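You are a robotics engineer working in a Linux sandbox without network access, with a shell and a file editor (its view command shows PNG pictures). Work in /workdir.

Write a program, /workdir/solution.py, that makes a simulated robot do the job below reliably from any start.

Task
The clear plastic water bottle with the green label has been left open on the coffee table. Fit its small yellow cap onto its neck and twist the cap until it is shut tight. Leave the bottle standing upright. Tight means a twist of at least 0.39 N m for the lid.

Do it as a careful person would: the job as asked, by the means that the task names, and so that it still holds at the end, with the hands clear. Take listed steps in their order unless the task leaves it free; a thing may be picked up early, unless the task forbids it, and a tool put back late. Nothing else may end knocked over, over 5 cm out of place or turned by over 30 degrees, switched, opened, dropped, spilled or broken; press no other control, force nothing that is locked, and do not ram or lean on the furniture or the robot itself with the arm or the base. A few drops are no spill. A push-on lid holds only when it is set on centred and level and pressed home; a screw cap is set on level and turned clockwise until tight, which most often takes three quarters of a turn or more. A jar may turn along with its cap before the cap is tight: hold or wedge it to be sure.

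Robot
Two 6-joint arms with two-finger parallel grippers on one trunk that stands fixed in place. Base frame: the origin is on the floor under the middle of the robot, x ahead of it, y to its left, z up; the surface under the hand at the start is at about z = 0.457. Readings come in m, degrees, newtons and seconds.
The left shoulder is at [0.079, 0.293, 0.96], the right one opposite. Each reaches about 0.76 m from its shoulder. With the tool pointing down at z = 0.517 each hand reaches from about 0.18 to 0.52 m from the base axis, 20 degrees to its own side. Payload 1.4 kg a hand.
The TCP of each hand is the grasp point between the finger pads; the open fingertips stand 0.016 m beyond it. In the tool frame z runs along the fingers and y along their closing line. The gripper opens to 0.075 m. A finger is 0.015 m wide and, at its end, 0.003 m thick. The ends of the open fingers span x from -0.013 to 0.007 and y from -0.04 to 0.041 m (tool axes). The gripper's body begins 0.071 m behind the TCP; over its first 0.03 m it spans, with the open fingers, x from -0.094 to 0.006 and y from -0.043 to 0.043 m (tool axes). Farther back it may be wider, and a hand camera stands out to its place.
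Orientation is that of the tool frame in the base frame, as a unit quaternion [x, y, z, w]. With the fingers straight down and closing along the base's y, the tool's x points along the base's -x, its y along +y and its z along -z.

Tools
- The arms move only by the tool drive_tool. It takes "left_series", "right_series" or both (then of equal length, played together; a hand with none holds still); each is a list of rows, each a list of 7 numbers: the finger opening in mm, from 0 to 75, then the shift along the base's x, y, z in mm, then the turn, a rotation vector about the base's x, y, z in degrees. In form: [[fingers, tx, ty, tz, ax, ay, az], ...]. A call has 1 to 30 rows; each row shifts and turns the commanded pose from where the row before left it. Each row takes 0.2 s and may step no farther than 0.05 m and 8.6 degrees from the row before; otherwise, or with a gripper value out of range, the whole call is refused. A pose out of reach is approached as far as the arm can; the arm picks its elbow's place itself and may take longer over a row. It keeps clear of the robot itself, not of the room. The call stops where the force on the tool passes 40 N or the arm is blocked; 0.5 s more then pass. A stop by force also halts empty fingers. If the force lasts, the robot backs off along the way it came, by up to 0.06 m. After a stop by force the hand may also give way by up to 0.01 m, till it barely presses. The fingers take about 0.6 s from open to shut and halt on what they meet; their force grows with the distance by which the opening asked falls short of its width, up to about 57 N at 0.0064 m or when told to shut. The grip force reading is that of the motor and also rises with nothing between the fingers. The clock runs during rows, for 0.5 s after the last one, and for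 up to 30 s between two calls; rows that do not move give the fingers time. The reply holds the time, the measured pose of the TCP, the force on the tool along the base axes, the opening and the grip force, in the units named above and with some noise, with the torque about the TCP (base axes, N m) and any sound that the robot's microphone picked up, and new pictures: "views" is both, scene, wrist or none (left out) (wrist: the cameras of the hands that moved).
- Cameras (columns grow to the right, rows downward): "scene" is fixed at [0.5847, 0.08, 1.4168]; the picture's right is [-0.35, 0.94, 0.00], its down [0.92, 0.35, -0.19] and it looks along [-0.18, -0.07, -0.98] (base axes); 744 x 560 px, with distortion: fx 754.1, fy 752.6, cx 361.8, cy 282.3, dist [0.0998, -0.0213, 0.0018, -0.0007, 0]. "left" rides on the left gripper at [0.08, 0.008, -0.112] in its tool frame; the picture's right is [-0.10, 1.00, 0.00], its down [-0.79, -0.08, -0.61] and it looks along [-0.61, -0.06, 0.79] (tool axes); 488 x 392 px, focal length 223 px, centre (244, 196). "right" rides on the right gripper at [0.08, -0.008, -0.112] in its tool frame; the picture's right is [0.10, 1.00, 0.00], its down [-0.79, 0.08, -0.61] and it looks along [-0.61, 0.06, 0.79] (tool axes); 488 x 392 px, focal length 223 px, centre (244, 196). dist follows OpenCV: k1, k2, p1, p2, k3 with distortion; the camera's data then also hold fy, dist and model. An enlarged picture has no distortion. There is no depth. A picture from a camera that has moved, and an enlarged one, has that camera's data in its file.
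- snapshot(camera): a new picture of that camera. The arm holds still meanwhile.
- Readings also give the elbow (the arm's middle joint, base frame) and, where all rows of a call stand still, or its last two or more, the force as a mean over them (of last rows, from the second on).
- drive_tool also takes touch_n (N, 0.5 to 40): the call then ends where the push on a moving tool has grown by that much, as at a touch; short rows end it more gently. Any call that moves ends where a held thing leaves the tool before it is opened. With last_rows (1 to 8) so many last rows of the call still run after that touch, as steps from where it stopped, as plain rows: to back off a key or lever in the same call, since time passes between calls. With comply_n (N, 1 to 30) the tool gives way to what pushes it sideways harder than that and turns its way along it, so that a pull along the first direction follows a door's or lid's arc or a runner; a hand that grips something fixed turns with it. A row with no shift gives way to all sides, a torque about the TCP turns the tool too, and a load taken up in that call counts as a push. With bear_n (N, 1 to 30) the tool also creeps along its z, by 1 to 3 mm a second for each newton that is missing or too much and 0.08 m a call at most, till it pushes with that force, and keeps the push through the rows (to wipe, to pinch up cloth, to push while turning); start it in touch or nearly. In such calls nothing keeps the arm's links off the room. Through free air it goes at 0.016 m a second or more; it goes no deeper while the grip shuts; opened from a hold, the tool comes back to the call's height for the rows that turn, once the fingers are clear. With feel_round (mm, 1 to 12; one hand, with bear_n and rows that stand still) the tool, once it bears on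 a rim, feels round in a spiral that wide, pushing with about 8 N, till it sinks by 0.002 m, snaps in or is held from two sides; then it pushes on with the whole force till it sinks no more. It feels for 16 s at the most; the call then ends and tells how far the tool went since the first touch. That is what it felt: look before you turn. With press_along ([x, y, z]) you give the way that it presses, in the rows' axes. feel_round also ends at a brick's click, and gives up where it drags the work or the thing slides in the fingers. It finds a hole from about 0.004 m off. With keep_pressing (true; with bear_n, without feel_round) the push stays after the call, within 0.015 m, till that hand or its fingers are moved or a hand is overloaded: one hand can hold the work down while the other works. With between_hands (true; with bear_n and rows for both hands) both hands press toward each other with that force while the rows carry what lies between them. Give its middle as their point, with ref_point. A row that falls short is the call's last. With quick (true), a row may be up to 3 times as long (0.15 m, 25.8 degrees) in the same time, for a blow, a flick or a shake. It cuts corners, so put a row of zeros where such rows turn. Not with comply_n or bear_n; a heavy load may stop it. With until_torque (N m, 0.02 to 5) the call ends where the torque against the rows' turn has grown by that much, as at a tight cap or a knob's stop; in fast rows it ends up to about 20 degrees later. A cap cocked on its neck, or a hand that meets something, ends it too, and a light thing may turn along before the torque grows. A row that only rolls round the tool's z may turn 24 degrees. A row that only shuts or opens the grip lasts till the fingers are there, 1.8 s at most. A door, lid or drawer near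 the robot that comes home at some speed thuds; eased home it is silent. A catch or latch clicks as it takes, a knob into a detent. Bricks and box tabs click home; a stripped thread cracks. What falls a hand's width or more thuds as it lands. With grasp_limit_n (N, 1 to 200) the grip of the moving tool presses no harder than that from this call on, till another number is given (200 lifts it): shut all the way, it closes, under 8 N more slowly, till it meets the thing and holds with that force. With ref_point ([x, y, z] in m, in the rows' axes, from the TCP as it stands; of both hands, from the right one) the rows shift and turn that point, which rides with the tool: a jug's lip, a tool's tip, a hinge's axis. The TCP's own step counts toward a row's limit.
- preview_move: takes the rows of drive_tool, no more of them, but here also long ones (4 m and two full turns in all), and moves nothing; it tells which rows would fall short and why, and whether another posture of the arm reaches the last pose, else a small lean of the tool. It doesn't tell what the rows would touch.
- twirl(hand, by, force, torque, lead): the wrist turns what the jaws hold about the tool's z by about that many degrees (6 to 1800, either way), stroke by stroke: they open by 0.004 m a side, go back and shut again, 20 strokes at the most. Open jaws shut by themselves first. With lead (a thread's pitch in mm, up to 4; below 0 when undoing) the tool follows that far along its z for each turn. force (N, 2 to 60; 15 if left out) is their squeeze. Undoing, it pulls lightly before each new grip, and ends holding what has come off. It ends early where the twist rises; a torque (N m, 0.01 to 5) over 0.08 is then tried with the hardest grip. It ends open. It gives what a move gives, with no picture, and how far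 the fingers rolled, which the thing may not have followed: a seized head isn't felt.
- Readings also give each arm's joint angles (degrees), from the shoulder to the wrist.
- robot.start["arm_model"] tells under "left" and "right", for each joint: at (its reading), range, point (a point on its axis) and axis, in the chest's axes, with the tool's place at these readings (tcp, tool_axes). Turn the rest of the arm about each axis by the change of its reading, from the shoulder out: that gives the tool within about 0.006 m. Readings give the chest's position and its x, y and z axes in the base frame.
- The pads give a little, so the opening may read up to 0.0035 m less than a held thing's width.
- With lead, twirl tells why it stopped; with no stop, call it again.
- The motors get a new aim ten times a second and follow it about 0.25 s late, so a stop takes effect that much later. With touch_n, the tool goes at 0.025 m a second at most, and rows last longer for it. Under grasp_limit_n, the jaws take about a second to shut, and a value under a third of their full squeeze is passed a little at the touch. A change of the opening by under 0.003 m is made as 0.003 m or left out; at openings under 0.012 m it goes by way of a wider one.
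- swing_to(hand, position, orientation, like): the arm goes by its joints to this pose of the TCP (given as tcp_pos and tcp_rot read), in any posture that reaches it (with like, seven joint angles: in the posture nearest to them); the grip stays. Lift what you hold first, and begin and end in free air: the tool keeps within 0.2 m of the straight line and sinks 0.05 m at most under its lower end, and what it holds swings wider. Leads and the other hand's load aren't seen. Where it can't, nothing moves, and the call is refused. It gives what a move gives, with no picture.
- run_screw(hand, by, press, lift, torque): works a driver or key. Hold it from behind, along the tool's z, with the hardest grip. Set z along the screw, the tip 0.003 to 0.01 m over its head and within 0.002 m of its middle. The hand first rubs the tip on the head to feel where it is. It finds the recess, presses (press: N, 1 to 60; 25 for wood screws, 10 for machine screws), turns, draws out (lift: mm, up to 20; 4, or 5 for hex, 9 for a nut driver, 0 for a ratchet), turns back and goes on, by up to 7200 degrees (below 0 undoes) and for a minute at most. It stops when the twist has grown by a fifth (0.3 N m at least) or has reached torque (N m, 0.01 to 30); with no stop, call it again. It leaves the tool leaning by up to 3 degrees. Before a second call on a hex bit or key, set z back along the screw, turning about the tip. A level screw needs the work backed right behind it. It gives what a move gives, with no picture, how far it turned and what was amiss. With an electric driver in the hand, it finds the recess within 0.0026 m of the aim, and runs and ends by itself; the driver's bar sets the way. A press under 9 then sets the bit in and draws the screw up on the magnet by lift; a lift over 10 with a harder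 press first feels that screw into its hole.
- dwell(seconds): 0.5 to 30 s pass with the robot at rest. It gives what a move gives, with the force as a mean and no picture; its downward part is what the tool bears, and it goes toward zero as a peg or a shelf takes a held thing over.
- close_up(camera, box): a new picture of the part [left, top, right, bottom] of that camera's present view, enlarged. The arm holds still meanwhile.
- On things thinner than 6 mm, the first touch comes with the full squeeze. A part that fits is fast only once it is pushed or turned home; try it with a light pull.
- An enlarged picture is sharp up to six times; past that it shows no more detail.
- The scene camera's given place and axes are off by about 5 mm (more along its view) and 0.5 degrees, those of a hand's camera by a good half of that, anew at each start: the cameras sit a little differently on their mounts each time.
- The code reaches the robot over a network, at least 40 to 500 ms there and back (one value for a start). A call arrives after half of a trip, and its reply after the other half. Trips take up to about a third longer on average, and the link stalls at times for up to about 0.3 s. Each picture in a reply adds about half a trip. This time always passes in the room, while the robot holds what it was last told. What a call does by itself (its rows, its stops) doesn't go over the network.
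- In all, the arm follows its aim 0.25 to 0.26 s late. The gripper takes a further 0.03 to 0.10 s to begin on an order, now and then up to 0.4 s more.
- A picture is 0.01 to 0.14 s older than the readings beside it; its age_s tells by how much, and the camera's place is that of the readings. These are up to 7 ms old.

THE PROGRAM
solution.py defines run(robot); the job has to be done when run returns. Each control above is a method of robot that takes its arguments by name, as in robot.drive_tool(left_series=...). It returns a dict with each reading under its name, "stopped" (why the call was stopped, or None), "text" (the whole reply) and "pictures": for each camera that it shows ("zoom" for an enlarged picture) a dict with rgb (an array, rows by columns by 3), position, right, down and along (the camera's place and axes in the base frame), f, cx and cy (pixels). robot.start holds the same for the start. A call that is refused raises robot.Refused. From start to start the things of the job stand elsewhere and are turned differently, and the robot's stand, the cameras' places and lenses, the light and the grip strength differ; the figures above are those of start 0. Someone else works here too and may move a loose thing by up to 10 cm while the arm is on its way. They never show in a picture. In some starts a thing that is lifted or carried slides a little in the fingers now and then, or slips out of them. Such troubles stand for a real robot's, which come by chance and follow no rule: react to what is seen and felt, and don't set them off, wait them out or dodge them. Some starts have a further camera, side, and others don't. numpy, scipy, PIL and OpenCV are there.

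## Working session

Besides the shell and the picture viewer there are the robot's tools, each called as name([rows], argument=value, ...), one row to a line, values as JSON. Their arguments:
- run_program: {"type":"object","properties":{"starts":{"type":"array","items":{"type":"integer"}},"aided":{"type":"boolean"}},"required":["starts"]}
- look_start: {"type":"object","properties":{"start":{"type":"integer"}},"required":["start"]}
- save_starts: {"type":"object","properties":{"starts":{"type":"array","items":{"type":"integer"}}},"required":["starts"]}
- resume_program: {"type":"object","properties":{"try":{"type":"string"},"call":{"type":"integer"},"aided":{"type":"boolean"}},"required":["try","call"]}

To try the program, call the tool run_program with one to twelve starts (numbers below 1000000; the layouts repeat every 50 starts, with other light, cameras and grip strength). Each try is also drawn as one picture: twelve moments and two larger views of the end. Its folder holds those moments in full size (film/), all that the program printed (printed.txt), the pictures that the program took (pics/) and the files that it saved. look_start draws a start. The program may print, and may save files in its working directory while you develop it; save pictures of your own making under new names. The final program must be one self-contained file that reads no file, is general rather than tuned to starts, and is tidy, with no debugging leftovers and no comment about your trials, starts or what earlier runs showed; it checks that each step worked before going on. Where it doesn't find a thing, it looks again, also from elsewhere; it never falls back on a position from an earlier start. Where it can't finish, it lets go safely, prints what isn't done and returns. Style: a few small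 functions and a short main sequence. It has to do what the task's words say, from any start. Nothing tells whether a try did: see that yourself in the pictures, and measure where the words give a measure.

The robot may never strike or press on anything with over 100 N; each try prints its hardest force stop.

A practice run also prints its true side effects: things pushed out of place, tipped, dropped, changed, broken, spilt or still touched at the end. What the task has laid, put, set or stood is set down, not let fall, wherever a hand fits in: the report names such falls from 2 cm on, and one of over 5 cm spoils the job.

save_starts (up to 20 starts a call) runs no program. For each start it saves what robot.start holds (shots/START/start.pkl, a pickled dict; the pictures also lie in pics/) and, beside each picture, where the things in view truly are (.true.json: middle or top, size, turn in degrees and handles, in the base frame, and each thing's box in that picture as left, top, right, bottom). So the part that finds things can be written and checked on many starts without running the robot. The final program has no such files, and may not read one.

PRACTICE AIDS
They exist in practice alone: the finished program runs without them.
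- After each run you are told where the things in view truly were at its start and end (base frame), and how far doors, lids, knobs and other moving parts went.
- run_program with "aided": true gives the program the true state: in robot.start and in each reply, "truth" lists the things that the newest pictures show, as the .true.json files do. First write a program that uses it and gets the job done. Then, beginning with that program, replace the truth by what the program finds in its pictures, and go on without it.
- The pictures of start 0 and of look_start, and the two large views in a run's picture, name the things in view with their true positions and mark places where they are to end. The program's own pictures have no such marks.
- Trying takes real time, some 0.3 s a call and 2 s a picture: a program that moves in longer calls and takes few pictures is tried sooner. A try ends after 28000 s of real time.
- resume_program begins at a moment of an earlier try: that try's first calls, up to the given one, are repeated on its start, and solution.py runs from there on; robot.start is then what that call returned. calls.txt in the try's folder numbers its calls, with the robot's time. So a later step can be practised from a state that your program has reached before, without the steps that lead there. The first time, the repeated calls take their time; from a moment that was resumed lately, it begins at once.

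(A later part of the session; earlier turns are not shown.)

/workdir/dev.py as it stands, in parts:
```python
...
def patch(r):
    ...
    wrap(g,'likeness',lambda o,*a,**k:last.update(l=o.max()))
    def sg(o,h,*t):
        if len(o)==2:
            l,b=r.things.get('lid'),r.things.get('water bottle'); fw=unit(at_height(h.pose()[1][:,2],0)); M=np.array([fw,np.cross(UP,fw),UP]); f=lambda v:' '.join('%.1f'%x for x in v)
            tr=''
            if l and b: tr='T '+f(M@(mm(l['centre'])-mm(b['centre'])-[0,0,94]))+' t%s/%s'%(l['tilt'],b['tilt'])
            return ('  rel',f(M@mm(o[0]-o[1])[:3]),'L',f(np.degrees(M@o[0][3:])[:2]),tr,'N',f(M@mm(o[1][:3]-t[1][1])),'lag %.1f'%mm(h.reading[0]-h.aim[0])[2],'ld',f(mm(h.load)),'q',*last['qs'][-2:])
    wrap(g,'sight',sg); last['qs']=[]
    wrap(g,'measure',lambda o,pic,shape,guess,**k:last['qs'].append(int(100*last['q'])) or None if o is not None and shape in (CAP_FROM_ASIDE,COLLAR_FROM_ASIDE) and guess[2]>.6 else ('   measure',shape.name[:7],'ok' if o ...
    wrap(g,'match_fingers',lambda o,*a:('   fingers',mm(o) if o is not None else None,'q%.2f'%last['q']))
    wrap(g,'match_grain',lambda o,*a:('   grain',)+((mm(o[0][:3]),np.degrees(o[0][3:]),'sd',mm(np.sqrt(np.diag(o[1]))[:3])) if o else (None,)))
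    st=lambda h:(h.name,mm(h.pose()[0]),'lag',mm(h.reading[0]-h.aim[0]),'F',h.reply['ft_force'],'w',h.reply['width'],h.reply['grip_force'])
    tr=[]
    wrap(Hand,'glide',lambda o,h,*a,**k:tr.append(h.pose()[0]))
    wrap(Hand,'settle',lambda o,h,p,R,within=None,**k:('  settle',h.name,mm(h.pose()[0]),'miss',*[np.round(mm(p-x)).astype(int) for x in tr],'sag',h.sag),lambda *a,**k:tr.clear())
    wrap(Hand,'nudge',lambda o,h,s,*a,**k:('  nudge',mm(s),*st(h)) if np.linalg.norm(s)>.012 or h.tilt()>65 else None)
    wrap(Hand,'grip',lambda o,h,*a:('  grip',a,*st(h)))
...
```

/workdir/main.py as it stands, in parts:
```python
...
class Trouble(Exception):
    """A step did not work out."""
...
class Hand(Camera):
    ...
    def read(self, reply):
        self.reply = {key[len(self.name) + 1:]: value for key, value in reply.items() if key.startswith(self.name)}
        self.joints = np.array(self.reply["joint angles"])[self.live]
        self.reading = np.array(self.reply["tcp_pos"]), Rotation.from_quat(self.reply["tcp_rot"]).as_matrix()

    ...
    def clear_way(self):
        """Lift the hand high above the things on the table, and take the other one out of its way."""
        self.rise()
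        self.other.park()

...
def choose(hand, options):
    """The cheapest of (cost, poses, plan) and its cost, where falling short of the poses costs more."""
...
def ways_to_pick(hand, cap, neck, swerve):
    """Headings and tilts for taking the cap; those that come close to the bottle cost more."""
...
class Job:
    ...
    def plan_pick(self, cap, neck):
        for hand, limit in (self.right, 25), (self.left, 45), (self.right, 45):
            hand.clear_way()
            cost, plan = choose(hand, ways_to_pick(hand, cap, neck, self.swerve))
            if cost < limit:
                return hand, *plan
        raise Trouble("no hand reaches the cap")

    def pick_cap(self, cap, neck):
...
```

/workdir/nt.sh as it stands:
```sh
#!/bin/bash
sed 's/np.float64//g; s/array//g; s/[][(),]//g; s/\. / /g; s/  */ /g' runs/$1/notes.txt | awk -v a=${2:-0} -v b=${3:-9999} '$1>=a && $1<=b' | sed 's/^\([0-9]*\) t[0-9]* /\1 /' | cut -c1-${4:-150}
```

run_program(starts=[3,53,100,103,150,153,200,203], aided=true)

```text
start 3: the program crashed; ended at 25 s after 35 calls; force stops 0; side effects: none; picture: runs/028_start3/film.png
truly, at the start (base frame, m): water bottle middle [0.593, 0.05, 0.563], turned -73.0 degrees; cologne pump middle [0.452, 0.298, 0.621], slid to -0.0 (shut 0.0, open 0.014); lemon cologne bottle middle [0.46, 0.29, 0.526], turned -135.0 degrees; television remote channel three key middle [0.659, 0.167, 0.477], slid to -0.0 (shut 0.0, open 0.003); television remote channel one key middle [0.676, 0.184, 0.477], slid to -0.0 (shut 0.0, open 0.003); television remote channel four key middle [0.676, 0.15, 0.477], slid to -0.0 (shut 0.0, open 0.003); lid middle [0.587, -0.049, 0.463], turned -135.0 degrees; television remote channel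 two key middle [0.693, 0.167, 0.477], slid to -0.0 (shut 0.0, open 0.003); television remote softer key middle [0.697, 0.205, 0.477], slid to -0.0 (shut 0.0, open 0.003); backgammon checker middle [0.199, 0.309, 0.469], turned -135.0 degrees; turkish delight middle [0.611, 0.399, 0.478], turned -103.0 degrees; television remote last channel key middle [0.714, 0.188, 0.477], slid to -0.0 (shut 0.0, open 0.003); turkish delight middle [0.59, 0.42, 0.478], turned -119.0 degrees; television remote louder key middle [0.72, 0.228, 0.477], slid to -0.0 (shut 0.0, open 0.003); turkish delight middle [0.569, 0.441, 0.478], turned -135.0 degrees; television remote middle [0.714, 0.205, 0.466], turned -45.0 degrees
truly, at the end (base frame, m): water bottle middle [0.593, 0.05, 0.563], turned -73.0 degrees; lid middle [0.587, -0.049, 0.463], turned -135.0 degrees; television remote channel four key middle [0.676, 0.15, 0.477], slid to -0.0 (shut 0.0, open 0.003); air conditioner remote power key middle [0.764, 0.085, 0.477], slid to -0.0 (shut 0.0, open 0.003); television remote channel three key middle [0.659, 0.167, 0.477], slid to -0.0 (shut 0.0, open 0.003); television remote channel two key middle [0.693, 0.167, 0.477], slid to -0.0 (shut 0.0, open 0.003); television remote channel one key middle [0.676, 0.184, 0.477], slid to -0.0 (shut 0.0, open 0.003); cologne pump middle [0.452, 0.298, 0.621], slid to -0.0 (shut 0.0, open 0.014); television remote last channel key middle [0.714, 0.188, 0.477], slid to -0.0 (shut 0.0, open 0.003); air conditioner remote warmer key middle [0.791, 0.129, 0.477], slid to -0.0 (shut 0.0, open 0.003); air conditioner remote middle [0.799, 0.12, 0.466], turned 135.0 degrees; television remote softer key middle [0.697, 0.205, 0.477], slid to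 -0.0 (shut 0.0, open 0.003); television remote middle [0.714, 0.205, 0.466], turned -45.0 degrees; television remote louder key middle [0.72, 0.228, 0.477], slid to -0.0 (shut 0.0, open 0.003); lemon cologne bottle middle [0.46, 0.29, 0.526], turned -135.0 degrees; backgammon checker middle [0.224, 0.334, 0.469], turned -135.0 degrees
truly, parts that move: cologne pump slides from 0 (shut) to 14 (open) mm: -0 at the start, -0 to -0 on the way, -0 at the end; television remote channel three key slides from 0 (shut) to 3 (open) mm: -0 at the start, -0 to -0 on the way, -0 at the end; television remote channel one key slides from 0 (shut) to 3 (open) mm: -0 at the start, -0 to -0 on the way, -0 at the end; television remote channel four key slides from 0 (shut) to 3 (open) mm: -0 at the start, -0 to -0 on the way, -0 at the end; television remote channel two key slides from 0 (shut) to 3 (open) mm: -0 at the start, -0 to -0 on the way, -0 at the end; television remote softer key slides from 0 (shut) to 3 (open) mm: -0 at the start, -0 to -0 on the way, -0 at the end; television remote last channel key slides from 0 (shut) to 3 (open) mm: -0 at the start, -0 to -0 on the way, -0 at the end; television remote louder key slides from 0 (shut) to 3 (open) mm: -0 at the start, -0 to -0 on the way, -0 at the end
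Traceback (most recent call last):
  File "solution.py", line 971, in run
    _run(r); r.snapshot(camera='scene'); r.note('END',r.tr())
    ~~~~^^^
  File "solution.py", line 873, in run
    done = works(job.close_bottle)
  File "solution.py", line 865, in works
    step()
    ~~~~^^
  File "solution.py", line 821, in close_bottle
    self.pick_cap(places[CAP], places[COLLAR])
    ~~~~~~~~~~~~~^^^^^^^^^^^^^^^^^^^^^^^^^^^^^
  File "solution.py", line 921, in w
    out=f(*a,**k)
  File "solution.py", line 732, in pick_cap
    cap = take_cap(hand, CAP_FROM_ASIDE, self.confirm(hand, CAP, cap), rot, 20)
  File "solution.py", line 547, in take_cap
    cap = sight(hand, (shape, cap))[0][:3]
          ~~~~~^^^^^^^^^^^^^^^^^^^^
  File "solution.py", line 921, in w
    out=f(*a,**k)
  File "solution.py", line 536, in sight
    poses = [measure(pic, shape, guess, shape is CAP_FROM_ASIDE and guess[2] > TABLE + 0.1) for shape, guess in things]
             ~~~~~~~^^^^^^^^^^^^^^^^^^^^^^^^^^^^^^^^^^^^^^^^^^^^^^^^^^^^^^^^^^^^^^^^^^^^^^^
  File "solution.py", line 923, in w
    m=after(out,*a,**k)
TypeError: patch.<locals>.<lambda>() takes 4 positional arguments but 5 were given

start 53: the program crashed; ended at 27 s after 34 calls; force stops 0; side effects: none; picture: runs/028_start53/film.png
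truly, at the start (base frame, m): water bottle middle [0.593, 0.05, 0.563], turned -73.0 degrees; cologne pump middle [0.452, 0.298, 0.621], slid to -0.0 (shut 0.0, open 0.014); lemon cologne bottle middle [0.46, 0.29, 0.526], turned -135.0 degrees; backgammon checker middle [0.224, 0.334, 0.469], turned -135.0 degrees; television remote channel three key middle [0.659, 0.167, 0.477], slid to -0.0 (shut 0.0, open 0.003); television remote channel four key middle [0.676, 0.15, 0.477], slid to -0.0 (shut 0.0, open 0.003)
truly, at the end (base frame, m): water bottle middle [0.593, 0.05, 0.563], turned -73.0 degrees; lid middle [0.587, -0.049, 0.463], turned -135.0 degrees; television remote channel four key middle [0.676, 0.15, 0.477], slid to -0.0 (shut 0.0, open 0.003); air conditioner remote power key middle [0.764, 0.085, 0.477], slid to -0.0 (shut 0.0, open 0.003); television remote channel three key middle [0.659, 0.167, 0.477], slid to -0.0 (shut 0.0, open 0.003); television remote channel two key middle [0.693, 0.167, 0.477], slid to -0.0 (shut 0.0, open 0.003); television remote channel one key middle [0.676, 0.184, 0.477], slid to -0.0 (shut 0.0, open 0.003); cologne pump middle [0.452, 0.298, 0.621], slid to -0.0 (shut 0.0, open 0.014); air conditioner remote middle [0.799, 0.12, 0.466], turned 135.0 degrees; television remote middle [0.714, 0.205, 0.466], turned -45.0 degrees; lemon cologne bottle middle [0.46, 0.29, 0.526], turned -135.0 degrees; backgammon checker middle [0.224, 0.334, 0.469], turned -135.0 degrees; backgammon checker middle [0.199, 0.309, 0.469], turned -135.0 degrees; die middle [0.272, 0.484, 0.471], turned -80.0 degrees; die middle [0.269, 0.523, 0.471], turned -115.0 degrees; backgammon case middle [0.266, 0.512, 0.471], turned -45.0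 degrees
truly, parts that move: cologne pump slides from 0 (shut) to 14 (open) mm: -0 at the start, -0 to -0 on the way, -0 at the end; television remote channel three key slides from 0 (shut) to 3 (open) mm: -0 at the start, -0 to -0 on the way, -0 at the end; television remote channel four key slides from 0 (shut) to 3 (open) mm: -0 at the start, -0 to -0 on the way, -0 at the end; television remote channel one key slides from 0 (shut) to 3 (open) mm: -0 at the start, -0 to -0 on the way, -0 at the end; television remote channel two key slides from 0 (shut) to 3 (open) mm: -0 at the start, -0 to -0 on the way, -0 at the end; air conditioner remote power key slides from 0 (shut) to 3 (open) mm: -0 at the start, -0 to -0 on the way, -0 at the end; air conditioner remote warmer key slides from 0 (shut) to 3 (open) mm: -0 at the start, -0 to -0 on the way, -0 at the end; air conditioner remote cooler key slides from 0 (shut) to 3 (open) mm: -0 at the start, -0 to -0 on the way, -0 at the end
Traceback (most recent call last):
  File "solution.py", line 971, in run
    _run(r); r.snapshot(camera='scene'); r.note('END',r.tr())
    ~~~~^^^
  File "solution.py", line 873, in run
    done = works(job.close_bottle)
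  File "solution.py", line 865, in works
    step()
    ~~~~^^
  File "solution.py", line 821, in close_bottle
    self.pick_cap(places[CAP], places[COLLAR])
    ~~~~~~~~~~~~~^^^^^^^^^^^^^^^^^^^^^^^^^^^^^
  File "solution.py", line 921, in w
    out=f(*a,**k)
  File "solution.py", line 732, in pick_cap
    cap = take_cap(hand, CAP_FROM_ASIDE, self.confirm(hand, CAP, cap), rot, 20)
  File "solution.py", line 547, in take_cap
    cap = sight(hand, (shape, cap))[0][:3]
          ~~~~~^^^^^^^^^^^^^^^^^^^^
  File "solution.py", line 921, in w
    out=f(*a,**k)
  File "solution.py", line 536, in sight
    poses = [measure(pic, shape, guess, shape is CAP_FROM_ASIDE and guess[2] > TABLE + 0.1) for shape, guess in things]
             ~~~~~~~^^^^^^^^^^^^^^^^^^^^^^^^^^^^^^^^^^^^^^^^^^^^^^^^^^^^^^^^^^^^^^^^^^^^^^^
  File "solution.py", line 923, in w
    m=after(out,*a,**k)
TypeError: patch.<locals>.<lambda>() takes 4 positional arguments but 5 were given

start 100: the program crashed; ended at 29 s after 18 calls; force stops 0; side effects: none; picture: runs/028_start100/film.png
truly, at the start (base frame, m): water bottle middle [0.564, 0.136, 0.563], turned 72.0 degrees; cologne pump middle [0.452, 0.298, 0.621], slid to -0.0 (shut 0.0, open 0.014); lemon cologne bottle middle [0.46, 0.29, 0.526], turned -135.0 degrees; turkish delight middle [0.569, 0.441, 0.478], turned -135.0 degrees; turkish delight middle [0.59, 0.42, 0.478], turned -119.0 degrees; turkish delight middle [0.611, 0.399, 0.478], turned -103.0 degrees; backgammon checker middle [0.224, 0.334, 0.469], turned -135.0 degrees; lid middle [0.587, -0.049, 0.463], turned -135.0 degrees; backgammon checker middle [0.199, 0.309, 0.469], turned -135.0 degrees; turkish delight middle [0.591, 0.464, 0.478], turned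 -127.0 degrees; meze plate middle [0.601, 0.431, 0.47], turned -135.0 degrees; turkish delight middle [0.612, 0.443, 0.478], turned -111.0 degrees; turkish delight middle [0.634, 0.421, 0.478], turned -96.0 degrees; television remote channel three key middle [0.659, 0.167, 0.477], slid to -0.0 (shut 0.0, open 0.003); television remote channel one key middle [0.676, 0.184, 0.477], slid to -0.0 (shut 0.0, open 0.003); backgammon checker middle [0.444, 0.554, 0.469], turned -135.0 degrees
truly, at the end (base frame, m): water bottle middle [0.564, 0.136, 0.563], turned 72.0 degrees; lid middle [0.587, -0.049, 0.463], turned -135.0 degrees; television remote channel four key middle [0.676, 0.15, 0.477], slid to -0.0 (shut 0.0, open 0.003); air conditioner remote power key middle [0.764, 0.085, 0.477], slid to -0.0 (shut 0.0, open 0.003); television remote channel three key middle [0.659, 0.167, 0.477], slid to -0.0 (shut 0.0, open 0.003); television remote channel two key middle [0.693, 0.167, 0.477], slid to -0.0 (shut 0.0, open 0.003); television remote channel one key middle [0.676, 0.184, 0.477], slid to -0.0 (shut 0.0, open 0.003); cologne pump middle [0.452, 0.298, 0.621], slid to -0.0 (shut 0.0, open 0.014); air conditioner remote warmer key middle [0.791, 0.129, 0.477], slid to -0.0 (shut 0.0, open 0.003); air conditioner remote middle [0.799, 0.12, 0.466], turned 135.0 degrees; television remote middle [0.714, 0.205, 0.466], turned -45.0 degrees; lemon cologne bottle middle [0.46, 0.29, 0.526], turned -135.0 degrees; backgammon checker middle [0.224, 0.334, 0.469], turned -135.0 degrees; backgammon checker middle [0.199, 0.309, 0.469], turned -135.0 degrees; backgammon case middle [0.266, 0.512, 0.471], turned -45.0 degrees
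truly, parts that move: cologne pump slides from 0 (shut) to 14 (open) mm: -0 at the start, -0 to -0 on the way, -0 at the end; television remote channel three key slides from 0 (shut) to 3 (open) mm: -0 at the start, -0 to -0 on the way, -0 at the end; television remote channel one key slides from 0 (shut) to 3 (open) mm: -0 at the start, -0 to -0 on the way, -0 at the end; television remote channel four key slides from 0 (shut) to 3 (open) mm: -0 at the start, -0 to -0 on the way, -0 at the end; air conditioner remote power key slides from 0 (shut) to 3 (open) mm: -0 at the start, -0 to -0 on the way, -0 at the end; television remote channel two key slides from 0 (shut) to 3 (open) mm: -0 at the start, -0 to -0 on the way, -0 at the end; television remote last channel key slides from 0 (shut) to 3 (open) mm: -0 at the start, -0 to -0 on the way, -0 at the end; air conditioner remote warmer key slides from 0 (shut) to 3 (open) mm: -0 at the start, -0 to -0 on the way, -0 at the end
Traceback (most recent call last):
  File "solution.py", line 971, in run
    _run(r); r.snapshot(camera='scene'); r.note('END',r.tr())
    ~~~~^^^
  File "solution.py", line 873, in run
    done = works(job.close_bottle)
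  File "solution.py", line 865, in works
    step()
    ~~~~^^
  File "solution.py", line 821, in close_bottle
    self.pick_cap(places[CAP], places[COLLAR])
    ~~~~~~~~~~~~~^^^^^^^^^^^^^^^^^^^^^^^^^^^^^
  File "solution.py", line 921, in w
    out=f(*a,**k)
  File "solution.py", line 732, in pick_cap
    cap = take_cap(hand, CAP_FROM_ASIDE, self.confirm(hand, CAP, cap), rot, 20)
  File "solution.py", line 547, in take_cap
    cap = sight(hand, (shape, cap))[0][:3]
          ~~~~~^^^^^^^^^^^^^^^^^^^^
  File "solution.py", line 921, in w
    out=f(*a,**k)
  File "solution.py", line 536, in sight
    poses = [measure(pic, shape, guess, shape is CAP_FROM_ASIDE and guess[2] > TABLE + 0.1) for shape, guess in things]
             ~~~~~~~^^^^^^^^^^^^^^^^^^^^^^^^^^^^^^^^^^^^^^^^^^^^^^^^^^^^^^^^^^^^^^^^^^^^^^^
  File "solution.py", line 923, in w
    m=after(out,*a,**k)
TypeError: patch.<locals>.<lambda>() takes 4 positional arguments but 5 were given

start 103: the program crashed; ended at 71 s after 112 calls; force stops 1, the hardest at 40 N; side effects: none; picture: runs/028_start103/film.png
truly, at the start (base frame, m): water bottle middle [0.593, 0.05, 0.563], turned -73.0 degrees; cologne pump middle [0.452, 0.298, 0.621], slid to -0.0 (shut 0.0, open 0.014); lemon cologne bottle middle [0.46, 0.29, 0.526], turned -135.0 degrees; backgammon checker middle [0.224, 0.334, 0.469], turned -135.0 degrees; backgammon checker middle [0.199, 0.309, 0.469], turned -135.0 degrees
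truly, at the end (base frame, m): water bottle middle [0.593, 0.05, 0.563], turned -73.0 degrees; lid middle [0.587, -0.049, 0.463], turned -135.0 degrees; television remote channel four key middle [0.676, 0.15, 0.477], slid to -0.0 (shut 0.0, open 0.003); air conditioner remote power key middle [0.764, 0.085, 0.477], slid to -0.0 (shut 0.0, open 0.003); television remote channel three key middle [0.659, 0.167, 0.477], slid to -0.0 (shut 0.0, open 0.003); television remote channel two key middle [0.693, 0.167, 0.477], slid to -0.0 (shut 0.0, open 0.003); cologne pump middle [0.452, 0.298, 0.621], slid to -0.0 (shut 0.0, open 0.014); television remote channel one key middle [0.676, 0.184, 0.477], slid to -0.0 (shut 0.0, open 0.003); handset drawer middle [0.396, 0.078, 0.361], slid to 0.0 (shut 0.0, open 0.208); television remote last channel key middle [0.714, 0.188, 0.477], slid to -0.0 (shut 0.0, open 0.003); air conditioner remote warmer key middle [0.791, 0.129, 0.477], slid to -0.0 (shut 0.0, open 0.003); air conditioner remote middle [0.799, 0.12, 0.466], turned 135.0 degrees; air conditioner remote cooler key middle [0.808, 0.112, 0.477], slid to -0.0 (shut 0.0, open 0.003); television remote softer key middle [0.697, 0.205, 0.477], slid to -0.0 (shut 0.0, open 0.003); television remote middle [0.714, 0.205, 0.466], turned -45.0 degrees; television remote next channel key middle [0.737, 0.211, 0.477], slid to -0.0 (shut 0.0, open 0.003)
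truly, parts that move: cologne pump slides from 0 (shut) to 14 (open) mm: -0 at the start, -0 to -0 on the way, -0 at the end; television remote channel three key slides from 0 (shut) to 3 (open) mm: -0 at the start, -0 to -0 on the way, -0 at the end; television remote channel four key slides from 0 (shut) to 3 (open) mm: -0 at the start, -0 to -0 on the way, -0 at the end; television remote channel one key slides from 0 (shut) to 3 (open) mm: -0 at the start, -0 to -0 on the way, -0 at the end; television remote channel two key slides from 0 (shut) to 3 (open) mm: -0 at the start, -0 to -0 on the way, -0 at the end; air conditioner remote power key slides from 0 (shut) to 3 (open) mm: -0 at the start, -0 to -0 on the way, -0 at the end; television remote last channel key slides from 0 (shut) to 3 (open) mm: -0 at the start, -0 to -0 on the way, -0 at the end; television remote softer key slides from 0 (shut) to 3 (open) mm: -0 at the start, -0 to -0 on the way, -0 at the end
close_bottle: stopped in row 13 (left hand): the force on the tool passed its limit at 40 N (the readings are from after the stop); the commanded pose is now the measured one
Traceback (most recent call last):
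  File "solution.py", line 971, in run
    _run(r); r.snapshot(camera='scene'); r.note('END',r.tr())
    ~~~~^^^
  File "solution.py", line 873, in run
    done = works(job.close_bottle)
  File "solution.py", line 865, in works
    step()
    ~~~~^^
  File "solution.py", line 821, in close_bottle
    self.pick_cap(places[CAP], places[COLLAR])
    ~~~~~~~~~~~~~^^^^^^^^^^^^^^^^^^^^^^^^^^^^^
  File "solution.py", line 921, in w
    out=f(*a,**k)
  File "solution.py", line 732, in pick_cap
    cap = take_cap(hand, CAP_FROM_ASIDE, self.confirm(hand, CAP, cap), rot, 20)
  File "solution.py", line 547, in take_cap
    cap = sight(hand, (shape, cap))[0][:3]
          ~~~~~^^^^^^^^^^^^^^^^^^^^
  File "solution.py", line 921, in w
    out=f(*a,**k)
  File "solution.py", line 536, in sight
    poses = [measure(pic, shape, guess, shape is CAP_FROM_ASIDE and guess[2] > TABLE + 0.1) for shape, guess in things]
             ~~~~~~~^^^^^^^^^^^^^^^^^^^^^^^^^^^^^^^^^^^^^^^^^^^^^^^^^^^^^^^^^^^^^^^^^^^^^^^
  File "solution.py", line 923, in w
    m=after(out,*a,**k)
TypeError: patch.<locals>.<lambda>() takes 4 positional arguments but 5 were given

start 150: the program crashed; ended at 23 s after 18 calls; force stops 0; side effects: none; picture: runs/028_start150/film.png
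truly, at the start (base frame, m): water bottle middle [0.564, 0.136, 0.563], turned 72.0 degrees; cologne pump middle [0.451, 0.298, 0.621], slid to -0.0 (shut 0.0, open 0.014); lemon cologne bottle middle [0.46, 0.29, 0.526], turned -135.0 degrees; backgammon checker middle [0.224, 0.334, 0.469], turned -135.0 degrees; backgammon checker middle [0.199, 0.309, 0.469], turned -135.0 degrees
truly, at the end (base frame, m): water bottle middle [0.564, 0.136, 0.563], turned 72.0 degrees; lid middle [0.587, -0.049, 0.463], turned -135.0 degrees; television remote channel four key middle [0.676, 0.15, 0.477], slid to -0.0 (shut 0.0, open 0.003); air conditioner remote power key middle [0.764, 0.085, 0.477], slid to -0.0 (shut 0.0, open 0.003); television remote channel three key middle [0.659, 0.167, 0.477], slid to -0.0 (shut 0.0, open 0.003); television remote channel two key middle [0.693, 0.167, 0.477], slid to -0.0 (shut 0.0, open 0.003); television remote channel one key middle [0.676, 0.184, 0.477], slid to -0.0 (shut 0.0, open 0.003); cologne pump middle [0.451, 0.298, 0.621], slid to -0.0 (shut 0.0, open 0.014); television remote last channel key middle [0.714, 0.188, 0.477], slid to -0.0 (shut 0.0, open 0.003); air conditioner remote warmer key middle [0.791, 0.129, 0.477], slid to -0.0 (shut 0.0, open 0.003); air conditioner remote middle [0.799, 0.12, 0.466], turned 135.0 degrees; air conditioner remote cooler key middle [0.807, 0.112, 0.477], slid to -0.0 (shut 0.0, open 0.003); television remote softer key middle [0.697, 0.205, 0.477], slid to -0.0 (shut 0.0, open 0.003); television remote middle [0.714, 0.205, 0.466], turned -45.0 degrees; television remote next channel key middle [0.737, 0.211, 0.477], slid to -0.0 (shut 0.0, open 0.003); television remote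 louder key middle [0.72, 0.228, 0.477], slid to -0.0 (shut 0.0, open 0.003)
truly, parts that move: cologne pump slides from 0 (shut) to 14 (open) mm: -0 at the start, -0 to -0 on the way, -0 at the end; television remote channel three key slides from 0 (shut) to 3 (open) mm: -0 at the start, -0 to -0 on the way, -0 at the end; television remote channel four key slides from 0 (shut) to 3 (open) mm: -0 at the start, -0 to -0 on the way, -0 at the end; air conditioner remote power key slides from 0 (shut) to 3 (open) mm: -0 at the start, -0 to -0 on the way, -0 at the end; television remote channel two key slides from 0 (shut) to 3 (open) mm: -0 at the start, -0 to -0 on the way, -0 at the end; television remote channel one key slides from 0 (shut) to 3 (open) mm: -0 at the start, -0 to -0 on the way, -0 at the end; television remote last channel key slides from 0 (shut) to 3 (open) mm: -0 at the start, -0 to -0 on the way, -0 at the end; television remote softer key slides from 0 (shut) to 3 (open) mm: -0 at the start, -0 to -0 on the way, -0 at the end
Traceback (most recent call last):
  File "solution.py", line 971, in run
    _run(r); r.snapshot(camera='scene'); r.note('END',r.tr())
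    ~~~~^^^
  File "solution.py", line 873, in run
    done = works(job.close_bottle)
  File "solution.py", line 865, in works
    step()
    ~~~~^^
  File "solution.py", line 821, in close_bottle
    self.pick_cap(places[CAP], places[COLLAR])
    ~~~~~~~~~~~~~^^^^^^^^^^^^^^^^^^^^^^^^^^^^^
  File "solution.py", line 921, in w
    out=f(*a,**k)
  File "solution.py", line 732, in pick_cap
    cap = take_cap(hand, CAP_FROM_ASIDE, self.confirm(hand, CAP, cap), rot, 20)
  File "solution.py", line 547, in take_cap
    cap = sight(hand, (shape, cap))[0][:3]
          ~~~~~^^^^^^^^^^^^^^^^^^^^
  File "solution.py", line 921, in w
    out=f(*a,**k)
  File "solution.py", line 536, in sight
    poses = [measure(pic, shape, guess, shape is CAP_FROM_ASIDE and guess[2] > TABLE + 0.1) for shape, guess in things]
             ~~~~~~~^^^^^^^^^^^^^^^^^^^^^^^^^^^^^^^^^^^^^^^^^^^^^^^^^^^^^^^^^^^^^^^^^^^^^^^
  File "solution.py", line 923, in w
    m=after(out,*a,**k)
TypeError: patch.<locals>.<lambda>() takes 4 positional arguments but 5 were given

start 153: the program crashed; ended at 27 s after 35 calls; force stops 0; side effects: none; picture: runs/028_start153/film.png
truly, at the start (base frame, m): water bottle middle [0.593, 0.05, 0.563], turned -73.0 degrees; cologne pump middle [0.452, 0.298, 0.621], slid to -0.0 (shut 0.0, open 0.014); lemon cologne bottle middle [0.46, 0.29, 0.526], turned -135.0 degrees; turkish delight middle [0.59, 0.42, 0.478], turned -119.0 degrees; turkish delight middle [0.611, 0.399, 0.478], turned -103.0 degrees; turkish delight middle [0.569, 0.441, 0.478], turned -135.0 degrees
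truly, at the end (base frame, m): water bottle middle [0.593, 0.05, 0.563], turned -73.0 degrees; lid middle [0.587, -0.049, 0.463], turned -135.0 degrees; television remote channel four key middle [0.676, 0.15, 0.477], slid to -0.0 (shut 0.0, open 0.003); air conditioner remote power key middle [0.764, 0.085, 0.477], slid to -0.0 (shut 0.0, open 0.003); cologne pump middle [0.452, 0.298, 0.621], slid to -0.0 (shut 0.0, open 0.014); air conditioner remote warmer key middle [0.791, 0.129, 0.477], slid to -0.0 (shut 0.0, open 0.003); air conditioner remote middle [0.799, 0.12, 0.466], turned 135.0 degrees; television remote middle [0.714, 0.205, 0.466], turned -45.0 degrees; television remote mute key middle [0.743, 0.234, 0.477], slid to -0.0 (shut 0.0, open 0.003); lemon cologne bottle middle [0.46, 0.29, 0.526], turned -135.0 degrees; backgammon checker middle [0.224, 0.334, 0.469], turned -135.0 degrees; backgammon checker middle [0.199, 0.309, 0.469], turned -135.0 degrees; die middle [0.272, 0.484, 0.471], turned -80.0 degrees; die middle [0.269, 0.523, 0.471], turned -115.0 degrees; backgammon case middle [0.266, 0.512, 0.471], turned -45.0 degrees
truly, parts that move: cologne pump slides from 0 (shut) to 14 (open) mm: -0 at the start, -0 to -0 on the way, -0 at the end; television remote channel three key slides from 0 (shut) to 3 (open) mm: -0 at the start, -0 to -0 on the way, -0 at the end; television remote channel four key slides from 0 (shut) to 3 (open) mm: -0 at the start, -0 to -0 on the way, -0 at the end; television remote channel two key slides from 0 (shut) to 3 (open) mm: -0 at the start, -0 to -0 on the way, -0 at the end; television remote channel one key slides from 0 (shut) to 3 (open) mm: -0 at the start, -0 to -0 on the way, -0 at the end; air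 conditioner remote power key slides from 0 (shut) to 3 (open) mm: -0 at the start, -0 to -0 on the way, -0 at the end; television remote mute key slides from 0 (shut) to 3 (open) mm: -0 at the start, -0 to -0 on the way, -0 at the end; air conditioner remote warmer key slides from 0 (shut) to 3 (open) mm: -0 at the start, -0 to -0 on the way, -0 at the end
Traceback (most recent call last):
  File "solution.py", line 971, in run
    _run(r); r.snapshot(camera='scene'); r.note('END',r.tr())
    ~~~~^^^
  File "solution.py", line 873, in run
    done = works(job.close_bottle)
  File "solution.py", line 865, in works
    step()
    ~~~~^^
  File "solution.py", line 821, in close_bottle
    self.pick_cap(places[CAP], places[COLLAR])
    ~~~~~~~~~~~~~^^^^^^^^^^^^^^^^^^^^^^^^^^^^^
  File "solution.py", line 921, in w
    out=f(*a,**k)
  File "solution.py", line 732, in pick_cap
    cap = take_cap(hand, CAP_FROM_ASIDE, self.confirm(hand, CAP, cap), rot, 20)
  File "solution.py", line 547, in take_cap
    cap = sight(hand, (shape, cap))[0][:3]
          ~~~~~^^^^^^^^^^^^^^^^^^^^
  File "solution.py", line 921, in w
    out=f(*a,**k)
  File "solution.py", line 536, in sight
    poses = [measure(pic, shape, guess, shape is CAP_FROM_ASIDE and guess[2] > TABLE + 0.1) for shape, guess in things]
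             ~~~~~~~^^^^^^^^^^^^^^^^^^^^^^^^^^^^^^^^^^^^^^^^^^^^^^^^^^^^^^^^^^^^^^^^^^^^^^^
  File "solution.py", line 923, in w
    m=after(out,*a,**k)
TypeError: patch.<locals>.<lambda>() takes 4 positional arguments but 5 were given

start 200: the program crashed; ended at 27 s after 18 calls; force stops 0; side effects: none; picture: runs/028_start200/film.png
truly, at the start (base frame, m): water bottle middle [0.564, 0.136, 0.563], turned 72.0 degrees; cologne pump middle [0.452, 0.298, 0.621], slid to -0.0 (shut 0.0, open 0.014); lemon cologne bottle middle [0.46, 0.29, 0.526], turned -135.0 degrees; lid middle [0.587, -0.049, 0.463], turned -135.0 degrees; backgammon checker middle [0.224, 0.334, 0.469], turned -135.0 degrees
truly, at the end (base frame, m): water bottle middle [0.564, 0.136, 0.563], turned 72.0 degrees; lid middle [0.587, -0.049, 0.463], turned -135.0 degrees; television remote channel four key middle [0.676, 0.15, 0.477], slid to -0.0 (shut 0.0, open 0.003); air conditioner remote power key middle [0.764, 0.085, 0.477], slid to -0.0 (shut 0.0, open 0.003); television remote channel three key middle [0.659, 0.167, 0.477], slid to -0.0 (shut 0.0, open 0.003); television remote channel two key middle [0.693, 0.167, 0.477], slid to -0.0 (shut 0.0, open 0.003); television remote channel one key middle [0.676, 0.184, 0.477], slid to -0.0 (shut 0.0, open 0.003); cologne pump middle [0.452, 0.298, 0.621], slid to -0.0 (shut 0.0, open 0.014); television remote last channel key middle [0.714, 0.188, 0.477], slid to -0.0 (shut 0.0, open 0.003); air conditioner remote warmer key middle [0.791, 0.129, 0.477], slid to -0.0 (shut 0.0, open 0.003); air conditioner remote middle [0.799, 0.12, 0.466], turned 135.0 degrees; air conditioner remote cooler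 key middle [0.808, 0.112, 0.477], slid to -0.0 (shut 0.0, open 0.003); television remote softer key middle [0.697, 0.205, 0.477], slid to -0.0 (shut 0.0, open 0.003); television remote middle [0.714, 0.205, 0.466], turned -45.0 degrees; television remote next channel key middle [0.737, 0.211, 0.477], slid to -0.0 (shut 0.0, open 0.003); air conditioner remote mode key middle [0.824, 0.145, 0.477], slid to -0.0 (shut 0.0, open 0.003)
truly, parts that move: cologne pump slides from 0 (shut) to 14 (open) mm: -0 at the start, -0 to -0 on the way, -0 at the end; television remote channel three key slides from 0 (shut) to 3 (open) mm: -0 at the start, -0 to -0 on the way, -0 at the end; television remote channel four key slides from 0 (shut) to 3 (open) mm: -0 at the start, -0 to -0 on the way, -0 at the end; television remote channel one key slides from 0 (shut) to 3 (open) mm: -0 at the start, -0 to -0 on the way, -0 at the end; television remote channel two key slides from 0 (shut) to 3 (open) mm: -0 at the start, -0 to -0 on the way, -0 at the end; air conditioner remote power key slides from 0 (shut) to 3 (open) mm: -0 at the start, -0 to -0 on the way, -0 at the end; television remote last channel key slides from 0 (shut) to 3 (open) mm: -0 at the start, -0 to -0 on the way, -0 at the end; air conditioner remote warmer key slides from 0 (shut) to 3 (open) mm: -0 at the start, -0 to -0 on the way, -0 at the end
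Traceback (most recent call last):
  File "solution.py", line 971, in run
    _run(r); r.snapshot(camera='scene'); r.note('END',r.tr())
    ~~~~^^^
  File "solution.py", line 873, in run
    done = works(job.close_bottle)
  File "solution.py", line 865, in works
    step()
    ~~~~^^
  File "solution.py", line 821, in close_bottle
    self.pick_cap(places[CAP], places[COLLAR])
    ~~~~~~~~~~~~~^^^^^^^^^^^^^^^^^^^^^^^^^^^^^
  File "solution.py", line 921, in w
    out=f(*a,**k)
  File "solution.py", line 732, in pick_cap
    cap = take_cap(hand, CAP_FROM_ASIDE, self.confirm(hand, CAP, cap), rot, 20)
  File "solution.py", line 547, in take_cap
    cap = sight(hand, (shape, cap))[0][:3]
          ~~~~~^^^^^^^^^^^^^^^^^^^^
  File "solution.py", line 921, in w
    out=f(*a,**k)
  File "solution.py", line 536, in sight
    poses = [measure(pic, shape, guess, shape is CAP_FROM_ASIDE and guess[2] > TABLE + 0.1) for shape, guess in things]
             ~~~~~~~^^^^^^^^^^^^^^^^^^^^^^^^^^^^^^^^^^^^^^^^^^^^^^^^^^^^^^^^^^^^^^^^^^^^^^^
  File "solution.py", line 923, in w
    m=after(out,*a,**k)
TypeError: patch.<locals>.<lambda>() takes 4 positional arguments but 5 were given

start 203: the program crashed; ended at 30 s after 23 calls; force stops 0; side effects: none; picture: runs/028_start203/film.png
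truly, at the start (base frame, m): water bottle middle [0.593, 0.05, 0.563], turned -73.0 degrees; cologne pump middle [0.452, 0.298, 0.621], slid to -0.0 (shut 0.0, open 0.014); lemon cologne bottle middle [0.46, 0.29, 0.526], turned -135.0 degrees
truly, at the end (base frame, m): water bottle middle [0.593, 0.05, 0.563], turned -73.0 degrees; lid middle [0.587, -0.049, 0.463], turned -135.0 degrees; television remote channel four key middle [0.676, 0.15, 0.477], slid to -0.0 (shut 0.0, open 0.003); air conditioner remote power key middle [0.764, 0.085, 0.477], slid to -0.0 (shut 0.0, open 0.003); television remote channel three key middle [0.659, 0.167, 0.477], slid to -0.0 (shut 0.0, open 0.003); television remote channel two key middle [0.693, 0.167, 0.477], slid to -0.0 (shut 0.0, open 0.003); television remote channel one key middle [0.676, 0.184, 0.477], slid to -0.0 (shut 0.0, open 0.003); cologne pump middle [0.452, 0.298, 0.621], slid to -0.0 (shut 0.0, open 0.014); television remote last channel key middle [0.714, 0.188, 0.477], slid to -0.0 (shut 0.0, open 0.003); air conditioner remote warmer key middle [0.791, 0.129, 0.477], slid to -0.0 (shut 0.0, open 0.003); air conditioner remote middle [0.799, 0.12, 0.466], turned 135.0 degrees; television remote softer key middle [0.697, 0.205, 0.477], slid to -0.0 (shut 0.0, open 0.003); television remote middle [0.714, 0.205, 0.466], turned -45.0 degrees; television remote next channel key middle [0.737, 0.211, 0.477], slid to -0.0 (shut 0.0, open 0.003); television remote louder key middle [0.72, 0.228, 0.477], slid to -0.0 (shut 0.0, open 0.003); television remote mute key middle [0.743, 0.234, 0.477], slid to -0.0 (shut 0.0, open 0.003)
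truly, parts that move: cologne pump slides from 0 (shut) to 14 (open) mm: -0 at the start, -0 to -0 on the way, -0 at the end; television remote channel three key slides from 0 (shut) to 3 (open) mm: -0 at the start, -0 to -0 on the way, -0 at the end; television remote channel four key slides from 0 (shut) to 3 (open) mm: -0 at the start, -0 to -0 on the way, -0 at the end; air conditioner remote power key slides from 0 (shut) to 3 (open) mm: -0 at the start, -0 to -0 on the way, -0 at the end; television remote channel two key slides from 0 (shut) to 3 (open) mm: -0 at the start, -0 to -0 on the way, -0 at the end; television remote channel one key slides from 0 (shut) to 3 (open) mm: -0 at the start, -0 to -0 on the way, -0 at the end; television remote last channel key slides from 0 (shut) to 3 (open) mm: -0 at the start, -0 to -0 on the way, -0 at the end; television remote softer key slides from 0 (shut) to 3 (open) mm: -0 at the start, -0 to -0 on the way, -0 at the end
Traceback (most recent call last):
  File "solution.py", line 971, in run
    _run(r); r.snapshot(camera='scene'); r.note('END',r.tr())
    ~~~~^^^
  File "solution.py", line 873, in run
    done = works(job.close_bottle)
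  File "solution.py", line 865, in works
    step()
    ~~~~^^
  File "solution.py", line 821, in close_bottle
    self.pick_cap(places[CAP], places[COLLAR])
    ~~~~~~~~~~~~~^^^^^^^^^^^^^^^^^^^^^^^^^^^^^
  File "solution.py", line 921, in w
    out=f(*a,**k)
  File "solution.py", line 732, in pick_cap
    cap = take_cap(hand, CAP_FROM_ASIDE, self.confirm(hand, CAP, cap), rot, 20)
  File "solution.py", line 547, in take_cap
    cap = sight(hand, (shape, cap))[0][:3]
          ~~~~~^^^^^^^^^^^^^^^^^^^^
  File "solution.py", line 921, in w
    out=f(*a,**k)
  File "solution.py", line 536, in sight
    poses = [measure(pic, shape, guess, shape is CAP_FROM_ASIDE and guess[2] > TABLE + 0.1) for shape, guess in things]
             ~~~~~~~^^^^^^^^^^^^^^^^^^^^^^^^^^^^^^^^^^^^^^^^^^^^^^^^^^^^^^^^^^^^^^^^^^^^^^^
  File "solution.py", line 923, in w
    m=after(out,*a,**k)
TypeError: patch.<locals>.<lambda>() takes 4 positional arguments but 5 were given
```

```bash
cd /workdir && sed -i 's/lambda o,pic,shape,guess,\*\*k:/lambda o,pic,shape,guess,*a,**k:/' dev.py && ./nt.sh 028_start103 11 112 230 | grep -E 'choose|STOP|TEXT|PRINT|nudge'; python3 - <<'E'
import pickle,numpy as np
np.set_printoptions(suppress=True,linewidth=200,precision=1)
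L=pickle.load(open(f'/workdir/runs/028_start103/log.pkl','rb'))
for i,(n,kw,o) in enumerate(L):
    if n=='drive_tool' and 11<i<75:
        s='left' if 'left_series' in kw else 'right'
        print(i,s,np.array(o[s+'_joint angles'])[[0,1,3,4,5,6]],np.array(o[s+'_tcp_pos'])*1000,len(kw[s+'_series']),np.sum(kw[s+'_series'],0)[1:],'F',o[s+'_ft_force'],o['stopped'] is not None)
E
```

```text
29 choose right 26.0 24.7 48 
42 choose left 44.4 -19.3 48 
47 STOP stopped in row 13 left hand: the force on the tool passed its limit at 40 N the readings are from after the stop; the commanded pose is now the measured one
47 PRINT close_bottle: stopped in row 13 left hand: the force on the tool passed its limit at 40 N the readings are from after the stop; the commanded pose is now the measured one
48 nudge 0 0 151.7 left 628.8 -86.3 706.3 lag -12.1 11.9 -41.4 F 9.4 -7.2 -5.1 w 0.0551 0.1
49 nudge 0 0 40.7 left 635.4 -93.8 761.3 lag -7.2 5.6 -26.6 F 6.6 -4.1 -2.4 w 0.0751 0.0
75 choose right 29.0 24.7 48 
88 choose left 48.6 -19.3 48 
106 choose right 25.0 24.7 48 
30 right [  1.   13.8 118.9  46.6  87.2 -39. ] [ 332.9 -314.8  852.5] 12 [-130.8 -280.1   65.    -0.9    5.3    7.6] F [3.3, 1.4, 0.3] False
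43 left [ 38.9  55.9  85.4 -13.7 103.2  13.8] [546.  -55.8 775.7] 21 [ 216.1 -388.9  -83.3  -27.3  -35.3   18.4] F [-4.7, 4.1, 1.6] False
44 left [ 39.   95.1  59.6 -27.9 103.3  13.8] [549.5 -60.4 563.9] 10 [  -0.8    0.6 -214.     0.    -0.    -0. ] F [-5.5, 4.9, 5.2] False
47 left [ 37.4 103.7  28.9 -15.4 102.3  13.1] [623.8 -99.  628.9] 13 [ 24.9   1.5 -45.8   0.5   0.4  -0.2] F [-14.0, 11.1, 12.0] True
48 left [ 37.2  75.   59.7 -13.6 102.2  13. ] [611.7 -87.1 739.2] 7 [  0.    0.  151.7   0.    0.    0. ] F [9.4, -7.2, -5.1] False
49 left [ 37.4  68.4  61.5 -11.5 102.2  13. ] [616.6 -93.4 794.7] 2 [ 0.   0.  40.7  0.   0.   0. ] F [6.6, -4.1, -2.4] False
50 left [ -5.    7.6 130.8  32.9  86.2 -44.3] [325.3 342.8 834.6] 19 [-291.8  435.7   38.    34.3   42.   -18.7] F [2.3, -0.1, -1.2] False
54 right [32.8 60.1 54.3 58.3 89.9 -0.5] [466.4 -38.  800.8] 15 [133.8 278.8 -55.3   1.1  -4.8  -7.1] F [-5.0, -4.5, 0.0] False
```

```bash
cd /workdir && cat > edlib.py <<'E'
class Ed:
    def __init__(s,f='main.py'): s.f=f; s.s=open(f).read()
    def rep(s,a,b):
        assert s.s.count(a)==1,(s.s.count(a),a)
        s.s=s.s.replace(a,b)
    def between(s,a,b,new):
        i=s.s.index(a); j=s.s.index(b,i); s.s=s.s[:i]+new+s.s[j:]
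    def save(s): open(s.f,'w').write(s.s)
E
python3 - <<'E'
from edlib import Ed
e=Ed()
e.rep("BOTTLE_WEIGHT = 4.5\n","BOTTLE_WEIGHT = 4.5\nLEAST_BEND = 28  # degrees at the elbow; a straighter arm is unsteady\n")
e.rep('''[0.3, -0.3]).T
''','''[0.3, -0.3]).T
        self.low[2] = LEAST_BEND
''')
e.between('    def plan_pick(','    def pick_cap(','''    def plan_pick(self, cap, neck):
        """The hand, heading and tilt for taking the cap; the left hand is asked only where the right has it hard."""
        plans = {}
        for hand in self.right, self.left:
            if all(cost > 20 for cost, _ in plans.values()):
                hand.clear_way()
                plans[hand] = choose(hand, ways_to_pick(hand, cap, neck, self.swerve))
        hand = min(plans, key=lambda hand: plans[hand][0])
        if plans[hand][0] > 45:
            raise Trouble("no hand reaches the cap")
        hand.clear_way()
        return hand, *plans[hand][1]

''')
e.save()
E
cat main.py dev.py > solution.py && python3 -c "import solution"
```

```text
(no output)
```

run_program(starts=[103], aided=true)

```text
start 103: the program ran to its end; ended at 59 s after 60 calls; force stops 0; side effects: water bottle/cap is still touched; picture: runs/029_start103/film.png
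truly, at the start (base frame, m): water bottle middle [0.593, 0.05, 0.563], turned -73.0 degrees; cologne pump middle [0.452, 0.298, 0.621], slid to -0.0 (shut 0.0, open 0.014); lemon cologne bottle middle [0.46, 0.29, 0.526], turned -135.0 degrees; backgammon checker middle [0.224, 0.334, 0.469], turned -135.0 degrees; backgammon checker middle [0.199, 0.309, 0.469], turned -135.0 degrees
truly, at the end (base frame, m): water bottle middle [0.593, 0.05, 0.563], turned -73.0 degrees; lid middle [0.561, -0.063, 0.48], turned -131.0 degrees; television remote channel four key middle [0.676, 0.15, 0.477], slid to -0.0 (shut 0.0, open 0.003); handset drawer middle [0.396, 0.078, 0.361], slid to 0.0 (shut 0.0, open 0.208); television remote channel three key middle [0.659, 0.167, 0.477], slid to -0.0 (shut 0.0, open 0.003); air conditioner remote power key middle [0.764, 0.085, 0.477], slid to -0.0 (shut 0.0, open 0.003); cologne pump middle [0.452, 0.298, 0.621], slid to -0.0 (shut 0.0, open 0.014); television remote channel two key middle [0.693, 0.167, 0.477], slid to -0.0 (shut 0.0, open 0.003); television remote channel one key middle [0.676, 0.184, 0.477], slid to -0.0 (shut 0.0, open 0.003); television remote last channel key middle [0.714, 0.188, 0.477], slid to -0.0 (shut 0.0, open 0.003); air conditioner remote warmer key middle [0.791, 0.129, 0.477], slid to -0.0 (shut 0.0, open 0.003); television remote softer key middle [0.697, 0.205, 0.477], slid to -0.0 (shut 0.0, open 0.003); air conditioner remote middle [0.799, 0.12, 0.466], turned 135.0 degrees; air conditioner remote cooler key middle [0.808, 0.112, 0.477], slid to -0.0 (shut 0.0, open 0.003); television remote middle [0.714, 0.205, 0.466], turned -45.0 degrees; television remote next channel key middle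 [0.737, 0.211, 0.477], slid to -0.0 (shut 0.0, open 0.003)
truly, parts that move: cologne pump slides from 0 (shut) to 14 (open) mm: -0 at the start, -0 to -0 on the way, -0 at the end; television remote channel three key slides from 0 (shut) to 3 (open) mm: -0 at the start, -0 to -0 on the way, -0 at the end; television remote channel four key slides from 0 (shut) to 3 (open) mm: -0 at the start, -0 to -0 on the way, -0 at the end; television remote channel one key slides from 0 (shut) to 3 (open) mm: -0 at the start, -0 to -0 on the way, -0 at the end; television remote channel two key slides from 0 (shut) to 3 (open) mm: -0 at the start, -0 to -0 on the way, -0 at the end; air conditioner remote power key slides from 0 (shut) to 3 (open) mm: -0 at the start, -0 to -0 on the way, -0 at the end; television remote last channel key slides from 0 (shut) to 3 (open) mm: -0 at the start, -0 to -0 on the way, -0 at the end; television remote softer key slides from 0 (shut) to 3 (open) mm: -0 at the start, -0 to -0 on the way, -0 at the end
```

```bash
cd /workdir && python3 sm.py 029; ./nt.sh 029_start103 11 200 200 | grep -E 'settle|grip|FAIL|DRAW|ENDS|TEXT|measure cap' | head -30
```

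```text
103: SU4 PI11 c(27 24.7 48) c(43.8 -19.3 48) DRAW -6.4 0. 6.7 ENDS 2.5 0. 2.4
11 measure cap ok 589.4 -57.4 455 d 2.4 -1.4 -8.5 lean 0 0 q0.86 l1.00 | lid 587 -49 463 y-135 t0 bot 593 50 563 y-73 t0
46 measure cap ok 588.5 -58.5 460.7 d 2.1 1.8 -2.8 lean 0 -0 q0.74 l0.93 | lid 587 -49 463 y-135 t0 bot 593 50 563 y-73 t0
47 settle right 590.3 -59 488.4 miss -2 1 -2 sag -0.2 0.2 -0.2 -0.2 -0.1 -0.2
48 measure cap ok 587.6 -57.7 461.8 d -0.9 0.7 1.2 lean -0 -0 q0.72 l0.97 | lid 587 -49 463 y-135 t0 bot 593 50 563 y-73 t0
51 settle right 580.7 -61.9 463.2 miss 8 4 0 7 4 2 7 4 2 sag -0.1 -0 0 -0.5 -0.2 -0.2
52 grip 0 20 right 579.6 -62.4 461.6 lag 0.1 -0.4 0.6 F -5.2 -1.9 4.9 w 0.03 15.9
52 DRAW -6.4 0 6.7
53 settle right 559.9 -71.6 462.7 miss -3 -1 -1 sag -0.1 -0.2 0.4 -0.5 0 -0.2
54 grip 55 right 557.7 -70 462.3 lag -5 0.7 -5.2 F 0.2 0.3 -1.6 w 0.0551 0.1
55 settle right 568.1 -70 485.8 miss 0 2 4 sag -0.1 -0.5 0.4 0.2 0.2 -0.2
56 measure cap ok 570.8 -65.6 462.8 d 2.5 2.2 -0.7 lean -0 -0 q0.70 l0.93 | lid 571 -58 463 y-132 t0 bot 593 50 563 y-73 t0
58 settle right 571.8 -66 466.6 miss -3 -1 -2 -1 0 -1 sag -0.1 0.2 0.7 -0.4 0.2 -0.3
59 grip 0 20 right 571.2 -66.6 466.2 lag 3 1.3 2.9 F -7.1 -3.3 8.6 w 0.0307 16.0
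60 ENDS 2.5 0 2.4 | lid 562 -63 481 y-131 t1 bot 593 50 563 y-73 t0
```

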